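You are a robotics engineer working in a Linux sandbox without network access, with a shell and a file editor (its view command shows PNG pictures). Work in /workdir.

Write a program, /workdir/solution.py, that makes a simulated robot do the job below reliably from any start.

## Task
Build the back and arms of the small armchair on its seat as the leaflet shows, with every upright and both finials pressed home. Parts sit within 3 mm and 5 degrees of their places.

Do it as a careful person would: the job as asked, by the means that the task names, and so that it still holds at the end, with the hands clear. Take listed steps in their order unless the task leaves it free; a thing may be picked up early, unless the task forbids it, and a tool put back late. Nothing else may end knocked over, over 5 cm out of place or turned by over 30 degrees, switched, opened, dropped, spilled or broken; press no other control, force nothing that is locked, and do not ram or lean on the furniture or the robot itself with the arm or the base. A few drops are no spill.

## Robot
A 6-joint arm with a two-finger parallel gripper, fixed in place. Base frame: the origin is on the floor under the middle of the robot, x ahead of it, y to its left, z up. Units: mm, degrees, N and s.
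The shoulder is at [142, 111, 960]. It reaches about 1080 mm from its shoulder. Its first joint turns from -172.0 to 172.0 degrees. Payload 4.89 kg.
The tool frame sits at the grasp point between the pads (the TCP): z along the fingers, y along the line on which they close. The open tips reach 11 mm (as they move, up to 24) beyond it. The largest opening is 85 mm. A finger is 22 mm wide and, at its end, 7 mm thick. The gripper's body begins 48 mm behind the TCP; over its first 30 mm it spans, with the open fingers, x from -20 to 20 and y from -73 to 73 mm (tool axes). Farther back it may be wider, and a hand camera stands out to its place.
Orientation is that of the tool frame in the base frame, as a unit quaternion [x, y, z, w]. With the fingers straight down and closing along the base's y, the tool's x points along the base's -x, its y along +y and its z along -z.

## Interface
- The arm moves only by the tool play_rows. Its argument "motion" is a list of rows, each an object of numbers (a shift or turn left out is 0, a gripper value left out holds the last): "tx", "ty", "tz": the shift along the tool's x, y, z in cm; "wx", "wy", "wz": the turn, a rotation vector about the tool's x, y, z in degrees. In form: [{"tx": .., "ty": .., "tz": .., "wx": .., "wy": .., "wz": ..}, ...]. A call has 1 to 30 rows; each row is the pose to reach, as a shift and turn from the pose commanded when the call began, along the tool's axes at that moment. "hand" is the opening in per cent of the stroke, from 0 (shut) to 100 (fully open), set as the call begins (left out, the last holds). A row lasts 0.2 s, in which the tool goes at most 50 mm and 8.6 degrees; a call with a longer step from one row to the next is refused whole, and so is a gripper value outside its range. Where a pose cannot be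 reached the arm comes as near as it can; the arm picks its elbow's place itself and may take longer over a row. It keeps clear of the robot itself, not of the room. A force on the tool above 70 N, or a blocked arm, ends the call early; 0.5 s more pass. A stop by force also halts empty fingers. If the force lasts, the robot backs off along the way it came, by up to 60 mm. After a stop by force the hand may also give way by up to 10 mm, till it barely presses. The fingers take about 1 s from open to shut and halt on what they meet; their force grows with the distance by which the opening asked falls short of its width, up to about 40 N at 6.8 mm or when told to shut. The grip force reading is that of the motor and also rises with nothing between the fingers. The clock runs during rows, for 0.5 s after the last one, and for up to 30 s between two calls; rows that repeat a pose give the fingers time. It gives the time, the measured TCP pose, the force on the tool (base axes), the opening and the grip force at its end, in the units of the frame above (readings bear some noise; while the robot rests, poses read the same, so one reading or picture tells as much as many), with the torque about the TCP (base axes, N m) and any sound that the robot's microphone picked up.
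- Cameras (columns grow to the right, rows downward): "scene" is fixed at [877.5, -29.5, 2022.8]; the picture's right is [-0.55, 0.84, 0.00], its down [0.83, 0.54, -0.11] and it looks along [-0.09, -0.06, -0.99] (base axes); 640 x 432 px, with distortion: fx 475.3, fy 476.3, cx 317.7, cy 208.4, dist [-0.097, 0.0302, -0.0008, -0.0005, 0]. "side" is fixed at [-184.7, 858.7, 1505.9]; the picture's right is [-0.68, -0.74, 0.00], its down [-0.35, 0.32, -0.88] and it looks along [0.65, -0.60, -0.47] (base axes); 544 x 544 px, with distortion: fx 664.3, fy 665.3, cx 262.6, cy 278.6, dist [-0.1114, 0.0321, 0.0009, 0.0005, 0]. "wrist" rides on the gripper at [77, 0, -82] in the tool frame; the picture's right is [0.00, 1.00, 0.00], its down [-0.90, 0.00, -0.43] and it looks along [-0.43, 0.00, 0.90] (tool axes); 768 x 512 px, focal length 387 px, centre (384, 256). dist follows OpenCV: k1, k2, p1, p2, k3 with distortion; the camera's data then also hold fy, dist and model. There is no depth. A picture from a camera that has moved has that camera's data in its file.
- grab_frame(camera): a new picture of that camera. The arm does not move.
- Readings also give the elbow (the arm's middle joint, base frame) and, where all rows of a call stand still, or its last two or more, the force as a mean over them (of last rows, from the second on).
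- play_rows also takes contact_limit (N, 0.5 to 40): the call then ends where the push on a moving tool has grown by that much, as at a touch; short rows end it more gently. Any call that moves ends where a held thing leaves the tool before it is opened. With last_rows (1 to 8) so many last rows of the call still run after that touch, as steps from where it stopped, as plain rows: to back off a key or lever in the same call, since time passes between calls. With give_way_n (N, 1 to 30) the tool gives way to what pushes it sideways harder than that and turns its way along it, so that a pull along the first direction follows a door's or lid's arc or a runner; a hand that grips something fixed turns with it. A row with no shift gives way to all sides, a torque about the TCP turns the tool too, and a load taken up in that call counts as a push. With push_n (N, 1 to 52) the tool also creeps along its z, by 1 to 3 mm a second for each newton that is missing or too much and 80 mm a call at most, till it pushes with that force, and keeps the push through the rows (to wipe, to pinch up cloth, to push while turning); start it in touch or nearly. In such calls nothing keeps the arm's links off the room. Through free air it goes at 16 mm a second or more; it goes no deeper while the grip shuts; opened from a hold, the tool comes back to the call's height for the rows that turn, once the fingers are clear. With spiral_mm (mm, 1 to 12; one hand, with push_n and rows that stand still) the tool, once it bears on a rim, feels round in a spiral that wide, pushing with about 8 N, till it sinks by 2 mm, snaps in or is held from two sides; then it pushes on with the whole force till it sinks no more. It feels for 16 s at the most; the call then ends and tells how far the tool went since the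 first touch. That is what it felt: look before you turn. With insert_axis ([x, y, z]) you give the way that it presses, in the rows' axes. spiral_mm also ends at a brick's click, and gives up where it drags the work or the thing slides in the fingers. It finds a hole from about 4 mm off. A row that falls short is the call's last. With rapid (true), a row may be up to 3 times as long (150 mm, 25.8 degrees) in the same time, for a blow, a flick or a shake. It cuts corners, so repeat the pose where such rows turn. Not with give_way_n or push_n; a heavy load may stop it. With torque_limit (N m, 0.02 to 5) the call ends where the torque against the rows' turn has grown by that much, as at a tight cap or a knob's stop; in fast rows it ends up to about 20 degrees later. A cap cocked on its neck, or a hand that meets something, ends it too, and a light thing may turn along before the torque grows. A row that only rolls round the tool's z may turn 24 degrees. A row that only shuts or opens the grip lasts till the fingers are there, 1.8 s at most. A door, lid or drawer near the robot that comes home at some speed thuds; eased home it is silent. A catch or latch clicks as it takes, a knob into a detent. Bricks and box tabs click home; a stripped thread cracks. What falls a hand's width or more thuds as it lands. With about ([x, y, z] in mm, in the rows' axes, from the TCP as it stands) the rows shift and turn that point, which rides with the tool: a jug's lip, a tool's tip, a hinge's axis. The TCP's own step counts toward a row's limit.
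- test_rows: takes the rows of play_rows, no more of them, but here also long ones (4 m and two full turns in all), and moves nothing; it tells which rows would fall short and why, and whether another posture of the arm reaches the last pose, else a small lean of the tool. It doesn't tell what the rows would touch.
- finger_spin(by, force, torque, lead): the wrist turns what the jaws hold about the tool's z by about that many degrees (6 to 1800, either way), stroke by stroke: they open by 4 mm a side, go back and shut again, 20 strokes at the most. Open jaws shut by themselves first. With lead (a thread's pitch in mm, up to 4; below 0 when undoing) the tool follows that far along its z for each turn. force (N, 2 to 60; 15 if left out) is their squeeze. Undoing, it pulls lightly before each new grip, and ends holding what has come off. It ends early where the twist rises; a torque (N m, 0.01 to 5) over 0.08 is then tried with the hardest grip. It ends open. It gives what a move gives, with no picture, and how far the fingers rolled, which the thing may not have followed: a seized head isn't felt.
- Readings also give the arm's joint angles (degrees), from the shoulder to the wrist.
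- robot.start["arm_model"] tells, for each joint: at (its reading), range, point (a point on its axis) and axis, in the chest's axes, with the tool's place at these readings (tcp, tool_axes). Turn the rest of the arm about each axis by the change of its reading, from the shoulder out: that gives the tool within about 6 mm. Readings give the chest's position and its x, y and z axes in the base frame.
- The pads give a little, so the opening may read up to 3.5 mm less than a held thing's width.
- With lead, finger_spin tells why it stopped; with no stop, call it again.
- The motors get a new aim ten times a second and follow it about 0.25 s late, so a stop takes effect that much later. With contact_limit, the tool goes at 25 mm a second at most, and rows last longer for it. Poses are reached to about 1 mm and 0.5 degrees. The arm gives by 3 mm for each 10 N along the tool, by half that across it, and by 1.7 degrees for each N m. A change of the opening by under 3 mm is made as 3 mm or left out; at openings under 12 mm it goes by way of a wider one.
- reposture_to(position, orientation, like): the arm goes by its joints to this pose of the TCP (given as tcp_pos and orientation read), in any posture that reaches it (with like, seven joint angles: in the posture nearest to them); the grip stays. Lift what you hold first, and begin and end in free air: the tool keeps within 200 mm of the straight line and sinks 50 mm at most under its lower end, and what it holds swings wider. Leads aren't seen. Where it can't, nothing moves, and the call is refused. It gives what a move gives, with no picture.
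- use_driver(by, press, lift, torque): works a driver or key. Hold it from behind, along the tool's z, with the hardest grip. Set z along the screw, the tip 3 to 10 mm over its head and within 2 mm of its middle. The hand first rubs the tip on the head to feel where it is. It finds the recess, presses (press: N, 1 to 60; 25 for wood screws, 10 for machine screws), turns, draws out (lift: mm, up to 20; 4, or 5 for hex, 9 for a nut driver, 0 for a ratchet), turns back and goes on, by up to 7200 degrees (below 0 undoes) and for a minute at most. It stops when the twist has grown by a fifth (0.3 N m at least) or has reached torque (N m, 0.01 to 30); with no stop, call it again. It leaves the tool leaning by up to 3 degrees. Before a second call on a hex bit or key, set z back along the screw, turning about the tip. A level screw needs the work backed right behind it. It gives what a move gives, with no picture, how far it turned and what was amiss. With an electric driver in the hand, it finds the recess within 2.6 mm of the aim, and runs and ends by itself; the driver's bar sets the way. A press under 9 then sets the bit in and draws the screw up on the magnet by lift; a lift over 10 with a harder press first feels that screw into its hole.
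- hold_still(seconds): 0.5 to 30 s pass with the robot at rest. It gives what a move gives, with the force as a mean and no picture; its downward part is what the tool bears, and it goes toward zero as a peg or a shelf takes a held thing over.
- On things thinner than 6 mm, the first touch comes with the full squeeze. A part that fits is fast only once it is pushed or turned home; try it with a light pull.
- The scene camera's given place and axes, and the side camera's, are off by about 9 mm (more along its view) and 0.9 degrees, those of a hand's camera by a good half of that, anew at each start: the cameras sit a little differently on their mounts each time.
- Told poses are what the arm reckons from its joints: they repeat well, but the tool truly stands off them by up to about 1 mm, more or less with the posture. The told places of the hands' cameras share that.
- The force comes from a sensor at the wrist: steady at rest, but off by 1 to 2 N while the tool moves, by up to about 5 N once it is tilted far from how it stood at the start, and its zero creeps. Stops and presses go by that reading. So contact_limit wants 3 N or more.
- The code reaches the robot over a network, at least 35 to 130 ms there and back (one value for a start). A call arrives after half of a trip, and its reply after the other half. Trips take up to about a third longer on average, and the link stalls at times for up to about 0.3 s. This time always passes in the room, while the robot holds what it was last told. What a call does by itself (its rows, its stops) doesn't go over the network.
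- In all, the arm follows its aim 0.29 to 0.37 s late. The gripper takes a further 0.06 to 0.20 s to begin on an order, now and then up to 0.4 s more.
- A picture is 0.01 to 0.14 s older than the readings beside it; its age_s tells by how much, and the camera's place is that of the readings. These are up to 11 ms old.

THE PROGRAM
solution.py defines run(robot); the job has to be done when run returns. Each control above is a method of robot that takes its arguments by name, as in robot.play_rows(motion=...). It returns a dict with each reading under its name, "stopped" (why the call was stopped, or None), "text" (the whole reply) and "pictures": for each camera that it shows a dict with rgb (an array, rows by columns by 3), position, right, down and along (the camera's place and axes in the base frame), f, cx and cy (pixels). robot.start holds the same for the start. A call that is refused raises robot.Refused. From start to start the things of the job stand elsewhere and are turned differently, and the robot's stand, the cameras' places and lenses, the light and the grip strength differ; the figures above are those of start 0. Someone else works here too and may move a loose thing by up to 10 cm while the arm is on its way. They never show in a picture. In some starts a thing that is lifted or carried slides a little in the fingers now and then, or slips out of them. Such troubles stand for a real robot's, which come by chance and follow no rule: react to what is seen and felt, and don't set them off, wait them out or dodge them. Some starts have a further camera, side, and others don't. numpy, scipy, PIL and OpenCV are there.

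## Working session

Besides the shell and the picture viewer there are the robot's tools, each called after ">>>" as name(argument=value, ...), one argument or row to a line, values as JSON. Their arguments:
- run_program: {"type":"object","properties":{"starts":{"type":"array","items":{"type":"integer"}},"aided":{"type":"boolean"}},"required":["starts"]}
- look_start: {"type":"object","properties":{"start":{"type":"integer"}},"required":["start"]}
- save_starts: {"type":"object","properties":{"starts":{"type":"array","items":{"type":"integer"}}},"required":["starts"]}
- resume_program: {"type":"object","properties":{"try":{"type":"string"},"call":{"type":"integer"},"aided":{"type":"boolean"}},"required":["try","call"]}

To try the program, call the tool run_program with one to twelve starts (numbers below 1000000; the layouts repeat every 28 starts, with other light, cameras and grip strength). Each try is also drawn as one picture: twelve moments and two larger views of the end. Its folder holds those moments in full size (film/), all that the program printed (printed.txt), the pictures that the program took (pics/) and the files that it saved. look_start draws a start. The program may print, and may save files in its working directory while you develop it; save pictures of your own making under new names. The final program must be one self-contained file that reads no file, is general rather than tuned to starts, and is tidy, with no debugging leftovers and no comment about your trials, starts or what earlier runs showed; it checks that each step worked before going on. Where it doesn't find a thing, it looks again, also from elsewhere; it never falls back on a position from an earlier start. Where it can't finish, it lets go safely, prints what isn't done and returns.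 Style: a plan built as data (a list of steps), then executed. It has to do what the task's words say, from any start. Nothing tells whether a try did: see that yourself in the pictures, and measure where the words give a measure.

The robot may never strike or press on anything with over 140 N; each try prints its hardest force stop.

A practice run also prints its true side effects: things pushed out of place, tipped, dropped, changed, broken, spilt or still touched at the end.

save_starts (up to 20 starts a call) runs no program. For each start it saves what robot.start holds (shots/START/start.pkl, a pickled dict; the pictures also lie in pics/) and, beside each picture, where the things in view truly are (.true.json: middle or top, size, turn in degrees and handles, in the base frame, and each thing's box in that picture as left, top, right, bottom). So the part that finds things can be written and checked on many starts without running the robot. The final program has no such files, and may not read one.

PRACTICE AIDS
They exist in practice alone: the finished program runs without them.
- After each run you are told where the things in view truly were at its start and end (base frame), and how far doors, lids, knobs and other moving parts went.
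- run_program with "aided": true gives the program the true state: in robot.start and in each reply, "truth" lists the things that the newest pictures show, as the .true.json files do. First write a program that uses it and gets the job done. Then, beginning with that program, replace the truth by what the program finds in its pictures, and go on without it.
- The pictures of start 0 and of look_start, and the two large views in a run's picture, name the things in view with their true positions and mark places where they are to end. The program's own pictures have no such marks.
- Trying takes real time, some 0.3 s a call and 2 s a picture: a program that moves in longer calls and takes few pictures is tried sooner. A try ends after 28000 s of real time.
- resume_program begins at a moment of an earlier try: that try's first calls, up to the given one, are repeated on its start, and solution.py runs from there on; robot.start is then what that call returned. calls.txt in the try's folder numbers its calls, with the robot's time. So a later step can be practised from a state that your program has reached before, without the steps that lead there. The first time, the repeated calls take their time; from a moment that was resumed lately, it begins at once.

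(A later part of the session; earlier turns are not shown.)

>>> run_program(
  starts=[125,126,127,128,129,130,131,132,133,134,135,136],
  aided=true,
)

```text
start 125: the program ran to its end; ended at 1768 s after 1016 calls; force stops 0; side effects: none; picture: runs/063_start125/film.png
truly, at the start (base frame, mm): chair arm middle [828.0, -344.0, 749.0], turned -92.0 degrees; chair arm middle [861.0, -470.0, 749.0], turned -70.0 degrees; curved crest rail middle [756.0, 474.0, 761.0], turned -172.0 degrees; back post middle [893.0, 356.0, 883.0], turned -87.0 degrees; back post middle [895.0, 300.0, 883.0], turned -87.0 degrees; long spindle middle [837.0, 353.0, 863.0], turned -87.0 degrees; long spindle middle [839.0, 298.0, 863.0], turned -87.0 degrees; long spindle middle [781.0, 351.0, 863.0], turned -87.0 degrees; long spindle middle [784.0, 295.0, 863.0], turned -87.0 degrees; long spindle middle [726.0, 320.0, 863.0], turned -87.0 degrees; arm stump middle [885.0, -201.0, 814.0], turned -83.0 degrees; arm stump middle [892.0, -256.0, 814.0], turned -83.0 degrees; short spindle middle [829.0, -208.0, 814.0], turned -83.0 degrees; short spindle middle [836.0, -263.0, 814.0], turned -83.0 degrees; ball finial middle [774.0, -215.0, 791.0], turned -83.0 degrees; ball finial middle [781.0, -271.0, 791.0], turned -83.0 degrees
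truly, at the end (base frame, mm): chair arm middle [758.0, -70.0, 876.0], turned -90.0 degrees; chair arm middle [759.0, 170.0, 876.0], turned -90.0 degrees; curved crest rail middle [855.0, 49.0, 983.0], turned -90.0 degrees; back post middle [848.0, 169.0, 882.0], turned -140.0 degrees; back post middle [847.0, -71.0, 882.0], turned -72.0 degrees; long spindle middle [864.0, 125.0, 861.0], turned -172.0 degrees; long spindle middle [863.0, -27.0, 861.0], turned -38.0 degrees; long spindle middle [871.0, 87.0, 861.0], turned -170.0 degrees; long spindle middle [871.0, 11.0, 861.0], turned -38.0 degrees; long spindle middle [873.0, 49.0, 861.0], turned -108.0 degrees; arm stump middle [681.0, -70.0, 812.0], turned -76.0 degrees; arm stump middle [682.0, 170.0, 812.0], turned -91.0 degrees; short spindle middle [764.0, -71.0, 812.0], turned -74.0 degrees; short spindle middle [765.0, 170.0, 812.0], turned -51.0 degrees; ball finial middle [847.0, -71.0, 1020.0], turned -77.0 degrees; ball finial middle [848.0, 169.0, 1020.0], turned -50.0 degrees
0
[1005]    shift<feel_down<_feel2 {'contact_limit': 5} [ 840.7  168.  1039.1] F [-1.7 -0.1 -1.4] M0.35 gap 26.8 37.2   
[1006]    shift<feel_down<_feel2 {'contact_limit': 5} [ 841.   167.7 1033.7] F [-1.9  0.1 -0.8] M0.35 gap 26.8 36.8 stopped in row 8: touch  
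[1006] left -0.4
[1007]    shift<press<press_in  [ 840.9  167.9 1033.5] F [-1.8 -1.1  3.7] M0.42 gap 26.8 36.3   
[1008]    shift<press<press_in  [ 840.8  167.7 1033.4] F [-1.6  0.2  7.1] M0.40 gap 26.8 36.7   
[1009]    shift<press<press_in  [ 840.7  167.6 1033.3] F [-1.7  0.4 10.2] M0.43 gap 26.8 36.7   
[1010]    shift<press<press_in  [ 840.7  167.5 1032.2] F [-2.1 -1.1 13.2] M0.48 gap 26.8 37.3  snap 
[1011]    shift<relax<press  [ 840.8  167.4 1032.3] F [-1.6  0.2  3.7] M0.45 gap 26.8 37.5   
[1012]    shift<relax<press  [ 840.9  167.5 1032.3] F [-1.6 -2.2  1. ] M0.41 gap 26.8 36.8   
[1013]    shift<relax<press  [ 840.9  167.4 1032.4] F [-2.  -0.5 -3.1] M0.37 gap 26.8 37.0   
[1014]    set_gap<let_go<press_in {'hand': 45.9} [ 841.   167.4 1032.8] F [-1.8 -0.2 -1.9] M0.32 gap 38.9 0.1   
.                                                                                                                                                                                                                                                                                                                                                                                                                                                                                                                                                                                                                                                                                                                            
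.                                                                                                                                                                                                                                                                                                                                                                                                                                                                                                                                                                                                                                                                                                                            
calls 1016 real 2014 cpu 133

start 126: the program ran to its end; ended at 1741 s after 949 calls; force stops 0; side effects: none; picture: runs/063_start126/film.png
truly, at the start (base frame, mm): chair arm middle [746.0, -457.0, 749.0], turned -92.0 degrees; chair arm middle [802.0, -543.0, 749.0], turned -84.0 degrees; curved crest rail middle [797.0, 378.0, 761.0], turned 180.0 degrees; back post middle [906.0, 158.0, 883.0], turned -123.0 degrees; back post middle [876.0, 111.0, 883.0], turned -123.0 degrees; long spindle middle [859.0, 188.0, 863.0], turned -123.0 degrees; long spindle middle [829.0, 141.0, 863.0], turned -123.0 degrees; long spindle middle [812.0, 218.0, 863.0], turned -123.0 degrees; long spindle middle [782.0, 171.0, 863.0], turned -123.0 degrees; long spindle middle [750.0, 225.0, 863.0], turned -123.0 degrees; arm stump middle [767.0, -319.0, 814.0], turned -84.0 degrees; arm stump middle [773.0, -375.0, 814.0], turned -84.0 degrees; short spindle middle [712.0, -326.0, 814.0], turned -84.0 degrees; short spindle middle [718.0, -381.0, 814.0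], turned -84.0 degrees; ball finial middle [656.0, -332.0, 791.0], turned -84.0 degrees; ball finial middle [662.0, -388.0, 791.0], turned -84.0 degrees
truly, at the end (base frame, mm): chair arm middle [709.0, -220.0, 876.0], turned -90.0 degrees; chair arm middle [709.0, 20.0, 876.0], turned -90.0 degrees; curved crest rail middle [806.0, -100.0, 983.0], turned -90.0 degrees; back post middle [798.0, 20.0, 882.0], turned -162.0 degrees; back post middle [798.0, -220.0, 882.0], turned -143.0 degrees; long spindle middle [814.0, -24.0, 861.0], turned 158.0 degrees; long spindle middle [822.0, -62.0, 861.0], turned 157.0 degrees; long spindle middle [814.0, -176.0, 861.0], turned -137.0 degrees; long spindle middle [822.0, -138.0, 861.0], turned -131.0 degrees; long spindle middle [824.0, -100.0, 861.0], turned -147.0 degrees; arm stump middle [632.0, -220.0, 812.0], turned -95.0 degrees; arm stump middle [632.0, 20.0, 812.0], turned -103.0 degrees; short spindle middle [715.0, -220.0, 812.0], turned -75.0 degrees; short spindle middle [715.0, 20.0, 812.0], turned -52.0 degrees; ball finial middle [798.0, -220.0, 1020.0], turned -96.0 degrees; ball finial middle [798.0, 20.0, 1020.0], turned 12.0 degrees
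in_hand 0.91 ball finial moved [ 0.7  0.4  0.   0.  -0.  -0. ] share 0.91 yaw 61.8 true-fit [-0.  -1.3  0.1] yaw 12.0 tilt 1
[938]    shift<feel_down<_feel2 {'contact_limit': 5} [ 795.5   13.7 1039.2] F [1.8 0.8 0.7] M0.32 gap 26.4 33.8   
[939]    shift<feel_down<_feel2 {'contact_limit': 5} [ 795.4   13.5 1034. ] F [1.2 0.4 1.7] M0.25 gap 26.4 33.6 stopped in row 8: touch  
[939] left -0.5
[940]    shift<press<press_in  [ 795.3   13.5 1033.8] F [1.4 0.9 6.7] M0.21 gap 26.4 33.7   
[941]    shift<press<press_in  [ 795.2   13.4 1033.7] F [ 1.2  1.1 10.6] M0.18 gap 26.4 33.4   
[942]    shift<press<press_in  [ 795.1   13.4 1033.5] F [ 0.9  1.4 15.9] M0.17 gap 26.4 34.2   
[943]    shift<press<press_in  [ 794.6   13.7 1032.5] F [ 0.1  2.2 18. ] M0.16 gap 26.4 34.3  snap 
[944]    shift<relax<press  [ 794.6   13.7 1032.5] F [0.8 1.  4.6] M0.21 gap 26.4 34.0   
[945]    shift<relax<press  [ 794.8   13.7 1032.6] F [0.9 1.1 0.7] M0.32 gap 26.4 34.0   
[946]    set_gap<let_go<press_in {'hand': 45.9} [ 794.7   13.7 1032.6] F [1.5 0.9 0.6] M0.31 gap 39.6 0.2   
.                                                                                                                                                                                                                                                                                                                                                                                                                                                                                                                                                                                                                                                                                                                            
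.                                                                                                                                                                                                                                                                                                                                                                                                                                                                                                                                                                                                                                                                                                                            
calls 949 real 1749 cpu 109

start 127: the program ran to its end; ended at 1942 s after 996 calls; force stops 0; side effects: none; picture: runs/063_start127/film.png
truly, at the start (base frame, mm): chair arm middle [832.0, -347.0, 749.0], turned -84.0 degrees; chair arm middle [762.0, -455.0, 749.0], turned -103.0 degrees; curved crest rail middle [790.0, 433.0, 761.0], turned 4.0 degrees; back post middle [946.0, 284.0, 883.0], turned -86.0 degrees; back post middle [951.0, 228.0, 883.0], turned -86.0 degrees; long spindle middle [891.0, 279.0, 863.0], turned -86.0 degrees; long spindle middle [895.0, 224.0, 863.0], turned -86.0 degrees; long spindle middle [835.0, 275.0, 863.0], turned -86.0 degrees; long spindle middle [839.0, 220.0, 863.0], turned -86.0 degrees; long spindle middle [781.0, 243.0, 863.0], turned -86.0 degrees; arm stump middle [786.0, -217.0, 814.0], turned -92.0 degrees; arm stump middle [784.0, -273.0, 814.0], turned -92.0 degrees; short spindle middle [730.0, -216.0, 814.0], turned -92.0 degrees; short spindle middle [728.0, -272.0, 814.0], turned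 -92.0 degrees; ball finial middle [674.0, -214.0, 791.0], turned -92.0 degrees; ball finial middle [672.0, -270.0, 791.0], turned -92.0 degrees
truly, at the end (base frame, mm): chair arm middle [759.0, 120.0, 876.0], turned -90.0 degrees; chair arm middle [759.0, -120.0, 876.0], turned -90.0 degrees; curved crest rail middle [855.0, 0.0, 983.0], turned -90.0 degrees; back post middle [848.0, 120.0, 882.0], turned -141.0 degrees; back post middle [848.0, -120.0, 882.0], turned -114.0 degrees; long spindle middle [863.0, 76.0, 861.0], turned -165.0 degrees; long spindle middle [864.0, -76.0, 861.0], turned -110.0 degrees; long spindle middle [871.0, 38.0, 861.0], turned -163.0 degrees; long spindle middle [871.0, -38.0, 861.0], turned -95.0 degrees; long spindle middle [874.0, 0.0, 861.0], turned -104.0 degrees; arm stump middle [682.0, -120.0, 812.0], turned -86.0 degrees; arm stump middle [682.0, 120.0, 812.0], turned -96.0 degrees; short spindle middle [765.0, -120.0, 812.0], turned -84.0 degrees; short spindle middle [765.0, 120.0, 812.0], turned -62.0 degrees; ball finial middle [848.0, 120.0, 1020.0], turned -119.0 degrees; ball finial middle [848.0, -120.0, 1020.0], turned -96.0 degrees
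ial moved [ 0.7 -0.2  0.   0.  -0.  -0. ] share 0.92 yaw -26.4 true-fit [-0.2  0.3  1. ] yaw -119.0 tilt 1
[986]    shift<feel_down<_feel2 {'contact_limit': 5} [ 840.1  123.4 1040.4] F [-1.7 -1.2  1. ] M0.21 gap 26.9 38.2   
[987]    shift<feel_down<_feel2 {'contact_limit': 5} [ 839.9  123.7 1034.7] F [-0.8 -1.5  2.8] M0.26 gap 26.9 37.9 stopped in row 8: touch  
[987] left -0.1
[988]    shift<press<press_in  [ 839.9  123.8 1034.2] F [-1.  -1.4  6. ] M0.22 gap 26.9 37.6   
[989]    shift<press<press_in  [ 840.1  123.5 1034. ] F [-1.3 -1.4  9.5] M0.19 gap 26.9 37.6   
[990]    shift<press<press_in  [ 840.1  123.5 1033.7] F [-1.7 -1.6 12.5] M0.22 gap 26.9 38.5   
[991]    shift<press<press_in  [ 840.1  123.6 1032.8] F [-0.6  0.3 15.9] M0.14 gap 26.9 38.1  snap 
[992]    shift<relax<press  [ 840.5  123.6 1032.9] F [-0.1 -1.6  7.1] M0.16 gap 26.9 37.1   
[993]    shift<relax<press  [ 840.6  123.5 1032.9] F [-0.3 -1.4  4. ] M0.21 gap 26.9 38.7   
[994]    set_gap<let_go<press_in {'hand': 45.9} [ 840.8  123.6 1031.8] F [-1.6 -1.2  1.3] M0.17 gap 39.7 0.0   
.                                                                                                                                                                                                                                                                                                                                                                                                                                                                                                                                                                                                                                                                                                                            
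.                                                                                                                                                                                                                                                                                                                                                                                                                                                                                                                                                                                                                                                                                                                            
calls 996 real 1991 cpu 145

start 128: the program ran to its end; ended at 608 s after 211 calls; force stops 0; side effects: none; picture: runs/063_start128/film.png
truly, at the start (base frame, mm): chair arm middle [866.0, -533.0, 749.0], turned -88.0 degrees; chair arm middle [747.0, -677.0, 749.0], turned -39.0 degrees; curved crest rail middle [814.0, 292.0, 761.0], turned -176.0 degrees; back post middle [899.0, 128.0, 883.0], turned -94.0 degrees; back post middle [895.0, 72.0, 883.0], turned -94.0 degrees; long spindle middle [843.0, 132.0, 863.0], turned -94.0 degrees; long spindle middle [839.0, 77.0, 863.0], turned -94.0 degrees; long spindle middle [787.0, 137.0, 863.0], turned -94.0 degrees; long spindle middle [783.0, 81.0, 863.0], turned -94.0 degrees; long spindle middle [729.0, 113.0, 863.0], turned -94.0 degrees; arm stump middle [813.0, -352.0, 814.0], turned -70.0 degrees; arm stump middle [832.0, -405.0, 814.0], turned -70.0 degrees; short spindle middle [760.0, -372.0, 814.0], turned -70.0 degrees; short spindle middle [780.0, -424.0, 814.0], turned -70.0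 degrees; ball finial middle [708.0, -392.0, 791.0], turned -70.0 degrees; ball finial middle [727.0, -444.0, 791.0], turned -70.0 degrees
truly, at the end (base frame, mm): chair arm middle [866.0, -533.0, 749.0], turned -88.0 degrees; chair arm middle [747.0, -677.0, 749.0], turned -39.0 degrees; curved crest rail middle [814.0, 292.0, 761.0], turned -176.0 degrees; back post middle [899.0, 128.0, 883.0], turned -94.0 degrees; back post middle [895.0, 72.0, 883.0], turned -94.0 degrees; long spindle middle [843.0, 132.0, 863.0], turned -94.0 degrees; long spindle middle [839.0, 77.0, 863.0], turned -94.0 degrees; long spindle middle [787.0, 137.0, 863.0], turned -94.0 degrees; long spindle middle [783.0, 81.0, 863.0], turned -94.0 degrees; long spindle middle [729.0, 113.0, 863.0], turned -94.0 degrees; arm stump middle [813.0, -352.0, 814.0], turned -70.0 degrees; arm stump middle [832.0, -405.0, 814.0], turned -70.0 degrees; short spindle middle [760.0, -372.0, 814.0], turned -70.0 degrees; short spindle middle [780.0, -424.0, 814.0], turned -70.0 degrees; ball finial middle [708.0, -392.0, 791.0], turned -70.0 degrees; ball finial middle [727.0, -444.0, 791.0], turned -70.0 degrees
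190734863, 1.0499999523162842, 1.0, 0.9800000190734863, 0.8899999856948853] eye [155.4 -86.9 286.8] 
[199]    set_gap<grasp<take {'hand': 37.6} [774.3 223.4 992.5] F [-0.6  0.7 -0.5] M0.17 gap 31.6 0.1   
[205] fit#40 confirm crest rail moved [ 0.2  0.   0.   0.   0.  -0. ] share 0.99 yaw -85.7 true-fit [1.4 1.  0.8] yaw -176.0 tilt 0
[208] fit#41 confirm crest rail moved [ 0.6  0.3  0.   0.   0.  -0. ] share 0.65 yaw -85.7 true-fit [1.1 1.5 0.8] yaw -176.0 tilt 0
[208] TROUBLE the crest rail isn't where it was in confirm<come_to<grasp<take
Stopped, as the crest rail isn't where it was. Not done: lay the boards ready, press in long spindle, press in long spindle, press in long spindle, press in long spindle, press in long spindle, press in back post, press in back post, press in short spindle, press in short spindle, press in arm stump, press in arm stump, put on chair arm, put on chair arm, put on crest rail, press on finial, press on finial.
[209]    set_gap<free_hand<withdraw {'hand': 48.9} [810.6 273.2 776.5] F [-0.3  0.7 -0.5] M0.11 gap 41.7 0.1   
.                                                                                                                                                                                                                                                                                                                                                                                                                                                                                                                                                                                                                                                                                                                            
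.                                                                                                                                                                                                                                                                                                                                                                                                                                                                                                                                                                                                                                                                                                                            
calls 211 real 554 cpu 93

start 129: the program ran to its end; ended at 1920 s after 1017 calls; force stops 0; side effects: none; picture: runs/063_start129/film.png
truly, at the start (base frame, mm): chair arm middle [709.0, -456.0, 749.0], turned -90.0 degrees; chair arm middle [790.0, -599.0, 749.0], turned -84.0 degrees; curved crest rail middle [848.0, 401.0, 761.0], turned 47.0 degrees; back post middle [902.0, 196.0, 883.0], turned -88.0 degrees; back post middle [905.0, 141.0, 883.0], turned -88.0 degrees; long spindle middle [846.0, 194.0, 863.0], turned -88.0 degrees; long spindle middle [849.0, 138.0, 863.0], turned -88.0 degrees; long spindle middle [791.0, 192.0, 863.0], turned -88.0 degrees; long spindle middle [793.0, 136.0, 863.0], turned -88.0 degrees; long spindle middle [736.0, 162.0, 863.0], turned -88.0 degrees; arm stump middle [853.0, -326.0, 814.0], turned -88.0 degrees; arm stump middle [855.0, -382.0, 814.0], turned -88.0 degrees; short spindle middle [797.0, -328.0, 814.0], turned -88.0 degrees; short spindle middle [799.0, -384.0, 814.0], turned -88.0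 degrees; ball finial middle [741.0, -330.0, 791.0], turned -88.0 degrees; ball finial middle [743.0, -386.0, 791.0], turned -88.0 degrees
truly, at the end (base frame, mm): chair arm middle [759.0, -220.0, 877.0], turned -90.0 degrees; chair arm middle [758.0, 20.0, 876.0], turned -90.0 degrees; curved crest rail middle [855.0, -100.0, 983.0], turned -90.0 degrees; back post middle [847.0, 20.0, 882.0], turned -139.0 degrees; back post middle [848.0, -220.0, 882.0], turned -113.0 degrees; long spindle middle [863.0, -24.0, 861.0], turned -173.0 degrees; long spindle middle [863.0, -176.0, 861.0], turned -52.0 degrees; long spindle middle [871.0, -62.0, 861.0], turned -162.0 degrees; long spindle middle [871.0, -138.0, 861.0], turned -45.0 degrees; long spindle middle [873.0, -100.0, 861.0], turned -109.0 degrees; arm stump middle [682.0, -220.0, 812.0], turned -87.0 degrees; arm stump middle [681.0, 20.0, 812.0], turned -103.0 degrees; short spindle middle [765.0, -220.0, 813.0], turned -82.0 degrees; short spindle middle [764.0, 20.0, 812.0], turned -76.0 degrees; ball finial middle [848.0, -220.0, 1020.0], turned -100.0 degrees; ball finial middle [847.0, 20.0, 1020.0], turned -42.0 degrees
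oved [-0.1  0.1 -0.   0.1  0.   0. ] share 0.95 yaw 1.6 true-fit [-0.8 -0.4  1.6] yaw -42.0 tilt 1
[1006]    shift<feel_down<_feel2 {'contact_limit': 5} [ 839.4   19.4 1039.7] F [-1.1 -0.2 -0.7] M0.19 gap 25.9 26.1   
[1007]    shift<feel_down<_feel2 {'contact_limit': 5} [ 839.9   19.7 1034.5] F [-0.7 -0.2  1.6] M0.13 gap 25.9 26.2 stopped in row 8: touch  
[1007] left -0.4
[1008]    shift<press<press_in  [ 839.8   19.8 1034.2] F [ 0.8 -0.1  4.5] M0.18 gap 25.9 26.2   
[1009]    shift<press<press_in  [ 839.9   19.7 1033.9] F [-0.2  0.   8.8] M0.15 gap 25.9 25.7   
[1010]    shift<press<press_in  [ 839.9   19.7 1033.6] F [-0.2  0.1 12. ] M0.19 gap 25.9 25.7   
[1011]    shift<press<press_in  [ 840.    19.9 1032.5] F [ 3.1  0.2 15.2] M0.23 gap 25.9 25.7  snap 
[1012]    shift<relax<press  [ 840.3   20.1 1032.5] F [0.1 0.4 4.2] M0.20 gap 25.9 25.3   
[1013]    shift<relax<press  [ 840.4   20.1 1032.6] F [-0.1  0.2  0.9] M0.20 gap 25.9 26.1   
[1014]    set_gap<let_go<press_in {'hand': 45.9} [ 840.4   20.1 1032.5] F [-0.7 -0.2 -0.2] M0.11 gap 38.7 0.0   
.                                                                                                                                                                                                                                                                                                                                                                                                                                                                                                                                                                                                                                                                                                                            
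.                                                                                                                                                                                                                                                                                                                                                                                                                                                                                                                                                                                                                                                                                                                            
calls 1017 real 2121 cpu 198

start 130: the program ran to its end; ended at 1644 s after 907 calls; force stops 0; side effects: none; picture: runs/063_start130/film.png
truly, at the start (base frame, mm): chair arm middle [785.0, -386.0, 749.0], turned -90.0 degrees; chair arm middle [747.0, -522.0, 749.0], turned 98.0 degrees; curved crest rail middle [693.0, 465.0, 761.0], turned 157.0 degrees; back post middle [773.0, 287.0, 883.0], turned -86.0 degrees; back post middle [777.0, 231.0, 883.0], turned -86.0 degrees; long spindle middle [717.0, 283.0, 863.0], turned -86.0 degrees; long spindle middle [721.0, 227.0, 863.0], turned -86.0 degrees; long spindle middle [661.0, 279.0, 863.0], turned -86.0 degrees; long spindle middle [665.0, 223.0, 863.0], turned -86.0 degrees; long spindle middle [607.0, 247.0, 863.0], turned -86.0 degrees; arm stump middle [733.0, -229.0, 814.0], turned -89.0 degrees; arm stump middle [734.0, -285.0, 814.0], turned -89.0 degrees; short spindle middle [677.0, -229.0, 814.0], turned -89.0 degrees; short spindle middle [678.0, -285.0, 814.0], turned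 -89.0 degrees; ball finial middle [621.0, -230.0, 791.0], turned -89.0 degrees; ball finial middle [622.0, -286.0, 791.0], turned -89.0 degrees
truly, at the end (base frame, mm): chair arm middle [708.0, -120.0, 876.0], turned -90.0 degrees; chair arm middle [709.0, 120.0, 876.0], turned -90.0 degrees; curved crest rail middle [805.0, 0.0, 983.0], turned -90.0 degrees; back post middle [798.0, 120.0, 882.0], turned -143.0 degrees; back post middle [797.0, -120.0, 882.0], turned -114.0 degrees; long spindle middle [813.0, 75.0, 861.0], turned -153.0 degrees; long spindle middle [813.0, -77.0, 861.0], turned -106.0 degrees; long spindle middle [821.0, 37.0, 861.0], turned -112.0 degrees; long spindle middle [821.0, -39.0, 861.0], turned -99.0 degrees; long spindle middle [824.0, -1.0, 861.0], turned -110.0 degrees; arm stump middle [631.0, -120.0, 812.0], turned -84.0 degrees; arm stump middle [632.0, 120.0, 812.0], turned -35.0 degrees; short spindle middle [714.0, -120.0, 812.0], turned -80.0 degrees; short spindle middle [715.0, 120.0, 812.0], turned -55.0 degrees; ball finial middle [797.0, -121.0, 1020.0], turned -52.0 degrees; ball finial middle [798.0, 119.0, 1020.0], turned -54.0 degrees
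ll finial moved [ 0.5  0.4 -0.   0.  -0.   0. ] share 0.97 yaw 9.3 true-fit [-0.8 -0.1  0.6] yaw -54.0 tilt 0
[897]    shift<feel_down<_feel2 {'contact_limit': 5} [ 790.9  118.9 1038.6] F [ 0.2 -0.7 -0.1] M0.07 gap 26.9 35.6   
[898]    shift<feel_down<_feel2 {'contact_limit': 5} [ 791.2  118.5 1033.7] F [ 0.9 -0.5  0.1] M0.05 gap 26.9 36.0 stopped in row 8: touch  
[898] left -0.4
[899]    shift<press<press_in  [ 791.2  118.7 1033.6] F [0.8 0.  4.9] M0.07 gap 26.9 36.1   
[900]    shift<press<press_in  [ 791.1  118.7 1033.5] F [ 0.6 -0.2  8.3] M0.06 gap 26.9 35.8   
[901]    shift<press<press_in  [ 791.   118.7 1033.4] F [ 0.6 -0.  13.3] M0.08 gap 26.9 36.2   
[902]    shift<press<press_in  [ 791.3  118.5 1032.3] F [ 1.8  0.2 15.7] M0.06 gap 26.9 35.0  snap 
[903]    shift<relax<press  [ 791.5  118.6 1032.4] F [ 0.1 -2.5  5.2] M0.04 gap 26.9 36.2   
[904]    shift<relax<press  [ 791.5  118.5 1032.4] F [ 0.5 -0.3  0.1] M0.02 gap 26.9 36.1   
[905]    set_gap<let_go<press_in {'hand': 45.9} [ 791.5  118.6 1032.5] F [ 0.3  0.2 -0.2] M0.04 gap 38.9 0.1   
.                                                                                                                                                                                                                                                                                                                                                                                                                                                                                                                                                                                                                                                                                                                            
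.                                                                                                                                                                                                                                                                                                                                                                                                                                                                                                                                                                                                                                                                                                                            
calls 907 real 1817 cpu 104

start 131: the program ran to its end; ended at 1917 s after 988 calls; force stops 0; side effects: none; picture: runs/063_start131/film.png
truly, at the start (base frame, mm): chair arm middle [816.0, -372.0, 749.0], turned -92.0 degrees; chair arm middle [930.0, -463.0, 749.0], turned -91.0 degrees; curved crest rail middle [808.0, 427.0, 761.0], turned -170.0 degrees; back post middle [884.0, 295.0, 883.0], turned -88.0 degrees; back post middle [886.0, 239.0, 883.0], turned -88.0 degrees; long spindle middle [828.0, 294.0, 863.0], turned -88.0 degrees; long spindle middle [830.0, 238.0, 863.0], turned -88.0 degrees; long spindle middle [772.0, 292.0, 863.0], turned -88.0 degrees; long spindle middle [774.0, 236.0, 863.0], turned -88.0 degrees; long spindle middle [717.0, 263.0, 863.0], turned -88.0 degrees; arm stump middle [800.0, -245.0, 814.0], turned -96.0 degrees; arm stump middle [795.0, -301.0, 814.0], turned -96.0 degrees; short spindle middle [745.0, -239.0, 814.0], turned -96.0 degrees; short spindle middle [739.0, -295.0, 814.0], turned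 -96.0 degrees; ball finial middle [689.0, -233.0, 791.0], turned -96.0 degrees; ball finial middle [683.0, -289.0, 791.0], turned -96.0 degrees
truly, at the end (base frame, mm): chair arm middle [759.0, -120.0, 876.0], turned -90.0 degrees; chair arm middle [758.0, 120.0, 876.0], turned -90.0 degrees; curved crest rail middle [855.0, 0.0, 983.0], turned -90.0 degrees; back post middle [848.0, 120.0, 882.0], turned -142.0 degrees; back post middle [847.0, -120.0, 882.0], turned -113.0 degrees; long spindle middle [863.0, 76.0, 861.0], turned -168.0 degrees; long spindle middle [863.0, -76.0, 861.0], turned -112.0 degrees; long spindle middle [871.0, 38.0, 861.0], turned -116.0 degrees; long spindle middle [871.0, -38.0, 861.0], turned -37.0 degrees; long spindle middle [874.0, 0.0, 861.0], turned -110.0 degrees; arm stump middle [682.0, -120.0, 812.0], turned -85.0 degrees; arm stump middle [682.0, 120.0, 812.0], turned -93.0 degrees; short spindle middle [765.0, -120.0, 812.0], turned -86.0 degrees; short spindle middle [765.0, 120.0, 812.0], turned -64.0 degrees; ball finial middle [847.0, -120.0, 1020.0], turned -88.0 degrees; ball finial middle [848.0, 120.0, 1020.0], turned -53.0 degrees
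inial moved [-0.1  0.3 -0.  -0.   0.   0. ] share 0.91 yaw 18.8 true-fit [-0.1 -0.9  1. ] yaw -53.0 tilt 1
[978]    shift<feel_down<_feel2 {'contact_limit': 5} [ 840.1  118.2 1039.2] F [ 0.8 -0.9  0.1] M0.16 gap 26.2 29.8   
[979]    shift<feel_down<_feel2 {'contact_limit': 5} [ 840.3  118.5 1033.6] F [ 1.1 -0.8  1.5] M0.13 gap 26.2 30.2 stopped in row 8: touch  
[979] left -0.9
[980]    shift<press<press_in  [ 840.2  118.5 1033.4] F [ 0.9 -0.8  5.5] M0.18 gap 26.2 30.1   
[981]    shift<press<press_in  [ 840.2  118.4 1033.3] F [ 0.7 -0.8  8.7] M0.19 gap 26.2 29.8   
[982]    shift<press<press_in  [ 840.2  118.4 1033.2] F [ 0.4 -0.7 11.8] M0.19 gap 26.2 29.8   
[983]    shift<press<press_in  [ 840.5  118.3 1032.3] F [ 1.2  0.2 15.4] M0.28 gap 26.2 29.9  snap 
[984]    shift<relax<press  [ 840.7  118.2 1032.3] F [ 0.8 -0.8  5.7] M0.33 gap 26.2 29.7   
[985]    shift<relax<press  [ 840.7  118.2 1032.3] F [ 1.1 -0.8  2.8] M0.31 gap 26.2 29.9   
[986]    set_gap<let_go<press_in {'hand': 45.9} [ 840.6  118.4 1031.5] F [ 0.6 -0.7  0.8] M0.11 gap 39.5 0.0   
.                                                                                                                                                                                                                                                                                                                                                                                                                                                                                                                                                                                                                                                                                                                            
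.                                                                                                                                                                                                                                                                                                                                                                                                                                                                                                                                                                                                                                                                                                                            
calls 988 real 2137 cpu 222

start 132: the program ran to its end; ended at 1693 s after 888 calls; force stops 0; side effects: none; picture: runs/063_start132/film.png
truly, at the start (base frame, mm): chair arm middle [711.0, -374.0, 749.0], turned -91.0 degrees; chair arm middle [651.0, -531.0, 749.0], turned -14.0 degrees; curved crest rail middle [659.0, 469.0, 761.0], turned 27.0 degrees; back post middle [748.0, 279.0, 883.0], turned -87.0 degrees; back post middle [751.0, 223.0, 883.0], turned -87.0 degrees; long spindle middle [692.0, 276.0, 863.0], turned -87.0 degrees; long spindle middle [695.0, 220.0, 863.0], turned -87.0 degrees; long spindle middle [637.0, 274.0, 863.0], turned -87.0 degrees; long spindle middle [639.0, 218.0, 863.0], turned -87.0 degrees; long spindle middle [582.0, 243.0, 863.0], turned -87.0 degrees; arm stump middle [771.0, -216.0, 814.0], turned -78.0 degrees; arm stump middle [782.0, -271.0, 814.0], turned -78.0 degrees; short spindle middle [716.0, -227.0, 814.0], turned -78.0 degrees; short spindle middle [728.0, -282.0, 814.0], turned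 -78.0 degrees; ball finial middle [661.0, -239.0, 791.0], turned -78.0 degrees; ball finial middle [673.0, -294.0, 791.0], turned -78.0 degrees
truly, at the end (base frame, mm): chair arm middle [659.0, -120.0, 876.0], turned -90.0 degrees; chair arm middle [658.0, 120.0, 876.0], turned -90.0 degrees; curved crest rail middle [755.0, 0.0, 983.0], turned -90.0 degrees; back post middle [747.0, 120.0, 882.0], turned -143.0 degrees; back post middle [748.0, -120.0, 882.0], turned -115.0 degrees; long spindle middle [763.0, 76.0, 861.0], turned -153.0 degrees; long spindle middle [763.0, -76.0, 861.0], turned -57.0 degrees; long spindle middle [771.0, 38.0, 861.0], turned -108.0 degrees; long spindle middle [771.0, -38.0, 861.0], turned -46.0 degrees; long spindle middle [774.0, 0.0, 861.0], turned -111.0 degrees; arm stump middle [582.0, -120.0, 812.0], turned -102.0 degrees; arm stump middle [581.0, 120.0, 812.0], turned -108.0 degrees; short spindle middle [665.0, -120.0, 812.0], turned -70.0 degrees; short spindle middle [664.0, 120.0, 812.0], turned -43.0 degrees; ball finial middle [748.0, -120.0, 1020.0], turned -80.0 degrees; ball finial middle [748.0, 120.0, 1020.0], turned -40.0 degrees
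hand 0.95 ball finial moved [ 0.6  0.4  0.  -0.  -0.   0. ] share 0.95 yaw 9.9 true-fit [-1.3 -0.4  0.6] yaw -42.0 tilt 1
[878]    shift<feel_down<_feel2 {'contact_limit': 5} [ 739.6  118.4 1039.6] F [ 0.3  0.9 -0.3] M0.12 gap 26.5 25.8   
[879]    shift<feel_down<_feel2 {'contact_limit': 5} [ 740.2  118.4 1034.3] F [0.4 1.5 0.9] M0.16 gap 26.5 25.7 stopped in row 8: touch  
[879] left -0.6
[880]    shift<press<press_in  [ 739.8  118.4 1034.2] F [3.2 1.6 3.4] M0.16 gap 26.5 25.8   
[881]    shift<press<press_in  [ 739.9  118.2 1033.7] F [2.6 1.7 8. ] M0.13 gap 26.5 25.3   
[882]    shift<press<press_in  [ 740.   118.3 1033.4] F [ 2.2  1.7 11.9] M0.12 gap 26.5 26.3   
[883]    shift<press<press_in  [ 740.   118.8 1032.5] F [ 3.4  2.5 14.2] M0.13 gap 26.5 25.8  snap 
[884]    shift<relax<press  [ 740.4  118.8 1032.5] F [0.8 1.1 5.6] M0.07 gap 26.5 26.0   
[885]    shift<relax<press  [ 740.6  118.8 1032.5] F [0.5 0.9 0.5] M0.07 gap 26.5 26.0   
[886]    set_gap<let_go<press_in {'hand': 45.9} [ 740.5  118.8 1032.4] F [ 0.1  1.3 -0.5] M0.14 gap 38.9 0.0   
.                                                                                                                                                                                                                                                                                                                                                                                                                                                                                                                                                                                                                                                                                                                            
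.                                                                                                                                                                                                                                                                                                                                                                                                                                                                                                                                                                                                                                                                                                                            
calls 888 real 1907 cpu 149

start 133: the program ran to its end; ended at 1904 s after 1019 calls; force stops 0; side effects: none; picture: runs/063_start133/film.png
truly, at the start (base frame, mm): chair arm middle [777.0, -458.0, 749.0], turned -90.0 degrees; chair arm middle [884.0, -642.0, 749.0], turned 89.0 degrees; curved crest rail middle [888.0, 337.0, 761.0], turned -149.0 degrees; back post middle [951.0, 191.0, 883.0], turned -91.0 degrees; back post middle [950.0, 135.0, 883.0], turned -91.0 degrees; long spindle middle [895.0, 192.0, 863.0], turned -91.0 degrees; long spindle middle [894.0, 136.0, 863.0], turned -91.0 degrees; long spindle middle [839.0, 193.0, 863.0], turned -91.0 degrees; long spindle middle [838.0, 137.0, 863.0], turned -91.0 degrees; long spindle middle [783.0, 166.0, 863.0], turned -91.0 degrees; arm stump middle [873.0, -319.0, 814.0], turned -84.0 degrees; arm stump middle [879.0, -374.0, 814.0], turned -84.0 degrees; short spindle middle [817.0, -324.0, 814.0], turned -84.0 degrees; short spindle middle [823.0, -380.0, 814.0], turned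 -84.0 degrees; ball finial middle [762.0, -330.0, 791.0], turned -84.0 degrees; ball finial middle [768.0, -386.0, 791.0], turned -84.0 degrees
truly, at the end (base frame, mm): chair arm middle [808.0, 20.0, 876.0], turned -90.0 degrees; chair arm middle [808.0, -220.0, 877.0], turned -90.0 degrees; curved crest rail middle [905.0, -100.0, 983.0], turned -90.0 degrees; back post middle [898.0, 20.0, 882.0], turned -137.0 degrees; back post middle [897.0, -220.0, 882.0], turned -115.0 degrees; long spindle middle [913.0, -24.0, 861.0], turned -166.0 degrees; long spindle middle [913.0, -176.0, 861.0], turned -104.0 degrees; long spindle middle [921.0, -62.0, 861.0], turned -164.0 degrees; long spindle middle [921.0, -138.0, 861.0], turned -92.0 degrees; long spindle middle [924.0, -100.0, 861.0], turned -111.0 degrees; arm stump middle [731.0, -220.0, 812.0], turned -95.0 degrees; arm stump middle [732.0, 20.0, 812.0], turned -103.0 degrees; short spindle middle [814.0, -220.0, 813.0], turned -77.0 degrees; short spindle middle [815.0, 20.0, 812.0], turned -56.0 degrees; ball finial middle [897.0, -220.0, 1020.0], turned -94.0 degrees; ball finial middle [898.0, 20.0, 1020.0], turned -62.0 degrees
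lt 0
[1007]    shift<feel_down<_feel2 {'contact_limit': 5} [ 888.9   21.  1039.6] F [ 0.8  0.4 -1. ] M0.09 gap 26.9 24.6   
[1008]    shift<feel_down<_feel2 {'contact_limit': 5} [ 889.2   20.5 1034.3] F [1.  0.8 0.2] M0.13 gap 26.9 25.0 stopped in row 7: touch  
[1008] left -0.2
[1009]    shift<press<press_in  [ 889.5   20.6 1033.9] F [ 0.8 -0.3  4.5] M0.14 gap 26.9 25.0   
[1010]    shift<press<press_in  [ 889.    20.6 1033.7] F [ 3.1 -0.4  7.6] M0.16 gap 26.9 24.7   
[1011]    shift<press<press_in  [ 889.1   20.4 1033.5] F [ 1.6  0.7 11.1] M0.10 gap 26.9 24.6   
[1012]    shift<press<press_in  [ 889.1   20.3 1033.4] F [ 1.2  0.8 14. ] M0.16 gap 26.9 24.7   
[1013]    shift<press<press_in  [ 889.3   20.4 1030.6] F [ 3.2 -0.7 14. ] M0.13 gap 26.9 24.1  snap 
[1014]    shift<relax<press  [ 889.4   20.4 1030.7] F [1.5 0.8 4.8] M0.19 gap 26.9 24.9   
[1015]    shift<relax<press  [ 889.5   20.5 1030.7] F [-0.3 -1.2  1.8] M0.13 gap 26.9 24.9   
[1016]    set_gap<let_go<press_in {'hand': 45.9} [ 889.9   20.9 1029.8] F [ 0.8  0.3 -0.5] M0.07 gap 39.1 0.0   
.                                                                                                                                                                                                                                                                                                                                                                                                                                                                                                                                                                                                                                                                                                                            
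.                                                                                                                                                                                                                                                                                                                                                                                                                                                                                                                                                                                                                                                                                                                            
calls 1019 real 2063 cpu 166

start 134: the program ran to its end; ended at 1962 s after 1016 calls; force stops 0; side effects: none; picture: runs/063_start134/film.png
truly, at the start (base frame, mm): chair arm middle [873.0, -450.0, 749.0], turned -94.0 degrees; chair arm middle [825.0, -574.0, 749.0], turned 111.0 degrees; curved crest rail middle [923.0, 296.0, 761.0], turned -167.0 degrees; back post middle [867.0, 187.0, 883.0], turned -89.0 degrees; back post middle [867.0, 131.0, 883.0], turned -89.0 degrees; long spindle middle [811.0, 186.0, 863.0], turned -89.0 degrees; long spindle middle [811.0, 130.0, 863.0], turned -89.0 degrees; long spindle middle [755.0, 186.0, 863.0], turned -89.0 degrees; long spindle middle [755.0, 130.0, 863.0], turned -89.0 degrees; long spindle middle [699.0, 157.0, 863.0], turned -89.0 degrees; arm stump middle [918.0, -310.0, 814.0], turned -84.0 degrees; arm stump middle [923.0, -366.0, 814.0], turned -84.0 degrees; short spindle middle [862.0, -316.0, 814.0], turned -84.0 degrees; short spindle middle [867.0, -372.0, 814.0], turned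 -84.0 degrees; ball finial middle [806.0, -321.0, 791.0], turned -84.0 degrees; ball finial middle [812.0, -377.0, 791.0], turned -84.0 degrees
truly, at the end (base frame, mm): chair arm middle [809.0, 20.0, 876.0], turned -90.0 degrees; chair arm middle [809.0, -220.0, 876.0], turned -90.0 degrees; curved crest rail middle [905.0, -100.0, 983.0], turned -90.0 degrees; back post middle [898.0, 20.0, 882.0], turned -131.0 degrees; back post middle [898.0, -220.0, 882.0], turned -114.0 degrees; long spindle middle [913.0, -24.0, 861.0], turned -105.0 degrees; long spindle middle [913.0, -176.0, 861.0], turned -52.0 degrees; long spindle middle [921.0, -62.0, 861.0], turned -114.0 degrees; long spindle middle [921.0, -138.0, 861.0], turned -45.0 degrees; long spindle middle [924.0, -100.0, 861.0], turned -110.0 degrees; arm stump middle [732.0, -220.0, 812.0], turned -93.0 degrees; arm stump middle [732.0, 20.0, 812.0], turned -105.0 degrees; short spindle middle [815.0, -220.0, 812.0], turned -79.0 degrees; short spindle middle [815.0, 20.0, 812.0], turned -59.0 degrees; ball finial middle [898.0, -220.0, 1020.0], turned -100.0 degrees; ball finial middle [898.0, 20.0, 1020.0], turned -56.0 degrees
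l finial moved [ 0.8  0.3  0.   0.  -0.   0. ] share 0.90 yaw 1.4 true-fit [-1.1  0.   0.1] yaw -56.0 tilt 1
[1005]    shift<feel_down<_feel2 {'contact_limit': 5} [ 889.    19.3 1039.7] F [-0.7  1.4  1. ] M0.14 gap 26.9 44.7   
[1006]    shift<feel_down<_feel2 {'contact_limit': 5} [ 889.4   19.5 1035.3] F [-0.5  1.2  2. ] M0.17 gap 26.9 44.8 stopped in row 8: touch  
[1006] left 0.3
[1007]    shift<press<press_in  [ 889.5   19.3 1034.8] F [0.5 1.3 5.6] M0.18 gap 26.9 44.9   
[1008]    shift<press<press_in  [ 889.1   19.3 1034.4] F [2.9 1.3 9.3] M0.20 gap 26.9 44.9   
[1009]    shift<press<press_in  [ 889.4   19.3 1034. ] F [ 0.3  1.4 12.6] M0.20 gap 26.9 44.6   
[1010]    shift<press<press_in  [ 889.5   19.  1033.3] F [ 1.4  1.4 15.7] M0.27 gap 26.9 45.1  snap 
[1011]    shift<relax<press  [ 889.9   19.1 1033.4] F [0.4 1.9 6.5] M0.36 gap 26.9 44.7   
[1012]    shift<relax<press  [ 890.    19.1 1033.4] F [0.2 2.  3.5] M0.36 gap 26.9 44.6   
[1013]    set_gap<let_go<press_in {'hand': 45.9} [ 889.8   19.4 1032.4] F [-0.9  1.4  1.1] M0.14 gap 39.4 0.1   
.                                                                                                                                                                                                                                                                                                                                                                                                                                                                                                                                                                                                                                                                                                                            
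.                                                                                                                                                                                                                                                                                                                                                                                                                                                                                                                                                                                                                                                                                                                            
calls 1016 real 2026 cpu 144

start 135: the program ran to its end; ended at 1767 s after 868 calls; force stops 0; side effects: none; picture: runs/063_start135/film.png
truly, at the start (base frame, mm): chair arm middle [771.0, -449.0, 749.0], turned -86.0 degrees; chair arm middle [691.0, -575.0, 749.0], turned 111.0 degrees; curved crest rail middle [809.0, 388.0, 761.0], turned -14.0 degrees; back post middle [728.0, 232.0, 883.0], turned -91.0 degrees; back post middle [727.0, 176.0, 883.0], turned -91.0 degrees; long spindle middle [672.0, 233.0, 863.0], turned -91.0 degrees; long spindle middle [671.0, 178.0, 863.0], turned -91.0 degrees; long spindle middle [616.0, 235.0, 863.0], turned -91.0 degrees; long spindle middle [615.0, 179.0, 863.0], turned -91.0 degrees; long spindle middle [559.0, 208.0, 863.0], turned -91.0 degrees; arm stump middle [785.0, -277.0, 814.0], turned -89.0 degrees; arm stump middle [786.0, -333.0, 814.0], turned -89.0 degrees; short spindle middle [729.0, -279.0, 814.0], turned -89.0 degrees; short spindle middle [730.0, -335.0, 814.0], turned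 -89.0 degrees; ball finial middle [673.0, -280.0, 791.0], turned -89.0 degrees; ball finial middle [674.0, -336.0, 791.0], turned -89.0 degrees
truly, at the end (base frame, mm): chair arm middle [659.0, -170.0, 877.0], turned -90.0 degrees; chair arm middle [658.0, -462.0, 758.0], turned -127.0 degrees; curved crest rail middle [809.0, 388.0, 761.0], turned -14.0 degrees; back post middle [747.0, 69.0, 882.0], turned -144.0 degrees; back post middle [748.0, -170.0, 882.0], turned -74.0 degrees; long spindle middle [763.0, 25.0, 861.0], turned -109.0 degrees; long spindle middle [763.0, -127.0, 861.0], turned -46.0 degrees; long spindle middle [771.0, -13.0, 861.0], turned -120.0 degrees; long spindle middle [770.0, -89.0, 862.0], turned -52.0 degrees; long spindle middle [773.0, -51.0, 862.0], turned -108.0 degrees; arm stump middle [581.0, -171.0, 812.0], turned -97.0 degrees; arm stump middle [581.0, 70.0, 812.0], turned -117.0 degrees; short spindle middle [664.0, -171.0, 813.0], turned -83.0 degrees; short spindle middle [665.0, 69.0, 813.0], turned -57.0 degrees; ball finial middle [673.0, -280.0, 791.0], turned -89.0 degrees; ball finial middle [674.0, -336.0, 791.0], turned -89.0 degrees
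 rail [809.3 388.3 740.   76.   -0.    0. ] 0.86 true-fit [-2.2 -8.1  0. ] yaw -14.0 tilt 0
[851] find chair arm [ 598.1 -537.   740.  -130.    -0.     0. ] 0.73 true-fit [2.7 6.8 9. ] yaw -127.0 tilt 90
[854] fit#86 post_top back post moved [-2.2  0.6  0.   0.   0.   0. ] share 1.00 yaw 0.0 true-fit [ 1.4 -1.7 -0.3] yaw -144.0 tilt 0
[856] fit#87 locate 0.74 0.53 chair arm moved [-13.4   6.9   0.8   0.    0.    1.5] share 0.74 yaw -128.5 true-fit [-9.4 -0.5  8.2] yaw -127.0 tilt 90
[857]    set_gap<grasp<take {'hand': 58.8} [ 594.6 -418.4  980.5] F [1.2 0.4 0.8] M0.21 gap 50.0 0.1   
[859] fit#88 confirm chair arm moved [-0.3 -1.   0.   0.   0.   0. ] share 0.42 yaw -128.5 true-fit [-8.9 -1.4  8.2] yaw -127.0 tilt 90
[863] fit#89 confirm chair arm moved [ 1.2 -1.9  0.   0.   0.   0. ] share 0.28 yaw -128.5 true-fit [-6.6 -1.7  8.2] yaw -127.0 tilt 90
[863] TROUBLE the chair arm isn't where it was in confirm<come_to<grasp<take
Stopped, as the chair arm isn't where it was. Not done: put on chair arm, put on crest rail, press on finial, press on finial.
.                                                                                                                                                                                                                                                                                                                                                                                                                                                                                                                                                                                                                                                                                                                            
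.                                                                                                                                                                                                                                                                                                                                                                                                                                                                                                                                                                                                                                                                                                                            
calls 868 real 1860 cpu 200

start 136: the program ran to its end; ended at 2070 s after 1023 calls; force stops 0; side effects: none; picture: runs/063_start136/film.png
truly, at the start (base frame, mm): chair arm middle [607.0, -531.0, 749.0], turned -77.0 degrees; chair arm middle [687.0, -671.0, 749.0], turned 107.0 degrees; curved crest rail middle [773.0, 283.0, 761.0], turned 167.0 degrees; back post middle [805.0, 119.0, 883.0], turned -93.0 degrees; back post middle [803.0, 63.0, 883.0], turned -93.0 degrees; long spindle middle [749.0, 121.0, 863.0], turned -93.0 degrees; long spindle middle [747.0, 66.0, 863.0], turned -93.0 degrees; long spindle middle [694.0, 124.0, 863.0], turned -93.0 degrees; long spindle middle [691.0, 68.0, 863.0], turned -93.0 degrees; long spindle middle [636.0, 99.0, 863.0], turned -93.0 degrees; arm stump middle [803.0, -360.0, 814.0], turned -83.0 degrees; arm stump middle [810.0, -415.0, 814.0], turned -83.0 degrees; short spindle middle [747.0, -367.0, 814.0], turned -83.0 degrees; short spindle middle [754.0, -422.0, 814.0], turned -83.0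 degrees; ball finial middle [692.0, -374.0, 791.0], turned -83.0 degrees; ball finial middle [699.0, -429.0, 791.0], turned -83.0 degrees
truly, at the end (base frame, mm): chair arm middle [659.0, -270.0, 876.0], turned -90.0 degrees; chair arm middle [659.0, -30.0, 876.0], turned -90.0 degrees; curved crest rail middle [755.0, -150.0, 983.0], turned -90.0 degrees; back post middle [748.0, -30.0, 882.0], turned -135.0 degrees; back post middle [748.0, -270.0, 882.0], turned -118.0 degrees; long spindle middle [764.0, -74.0, 861.0], turned -166.0 degrees; long spindle middle [764.0, -226.0, 861.0], turned -52.0 degrees; long spindle middle [772.0, -112.0, 861.0], turned -159.0 degrees; long spindle middle [772.0, -188.0, 861.0], turned -40.0 degrees; long spindle middle [774.0, -150.0, 861.0], turned -115.0 degrees; arm stump middle [582.0, -270.0, 812.0], turned -105.0 degrees; arm stump middle [582.0, -30.0, 812.0], turned -133.0 degrees; short spindle middle [665.0, -270.0, 812.0], turned -84.0 degrees; short spindle middle [665.0, -30.0, 812.0], turned -53.0 degrees; ball finial middle [748.0, -270.0, 1020.0], turned -107.0 degrees; ball finial middle [748.0, -30.0, 1020.0], turned -50.0 degrees
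d [ 0.2 -0.  -0.   0.   0.   0. ] share 0.94 yaw -2.7 true-fit [-0.6 -0.   0.3] yaw -51.0 tilt 1
[1013]    shift<feel_down<_feel2 {'contact_limit': 5} [ 742.   -30.  1038.6] F [ 0.4 -1.1 -0.3] M0.08 gap 26.5 35.6   
[1014]    shift<feel_down<_feel2 {'contact_limit': 5} [ 741.8  -30.  1034.1] F [ 0.6 -0.4  0.8] M0.03 gap 26.5 35.8 stopped in row 7: touch  
[1014] left 0.3
[1015]    shift<press<press_in  [ 741.7  -30.  1033.9] F [ 0.4 -0.5  5.4] M0.03 gap 26.5 35.8   
[1016]    shift<press<press_in  [ 741.6  -30.1 1033.8] F [ 0.3 -0.4  9.2] M0.09 gap 26.5 36.5   
[1017]    shift<press<press_in  [ 741.6  -30.2 1033.7] F [ 0.3 -0.3 12.9] M0.04 gap 26.5 35.9   
[1018]    shift<press<press_in  [ 742.   -29.8 1032.7] F [ 1.3  0.6 16.2] M0.09 gap 26.5 36.4  snap 
[1019]    shift<relax<press  [ 742.2  -29.8 1032.8] F [ 0.4 -0.6  3.4] M0.08 gap 26.5 36.0   
[1020]    shift<relax<press  [ 742.2  -29.9 1032.8] F [ 0.7 -0.7  2. ] M0.11 gap 26.5 35.7   
[1021]    set_gap<let_go<press_in {'hand': 45.9} [ 742.1  -29.8 1032.3] F [ 0.3 -0.8 -0.2] M0.06 gap 39.7 0.1   
.                                                                                                                                                                                                                                                                                                                                                                                                                                                                                                                                                                                                                                                                                                                            
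.                                                                                                                                                                                                                                                                                                                                                                                                                                                                                                                                                                                                                                                                                                                            
calls 1023 real 2131 cpu 189
```

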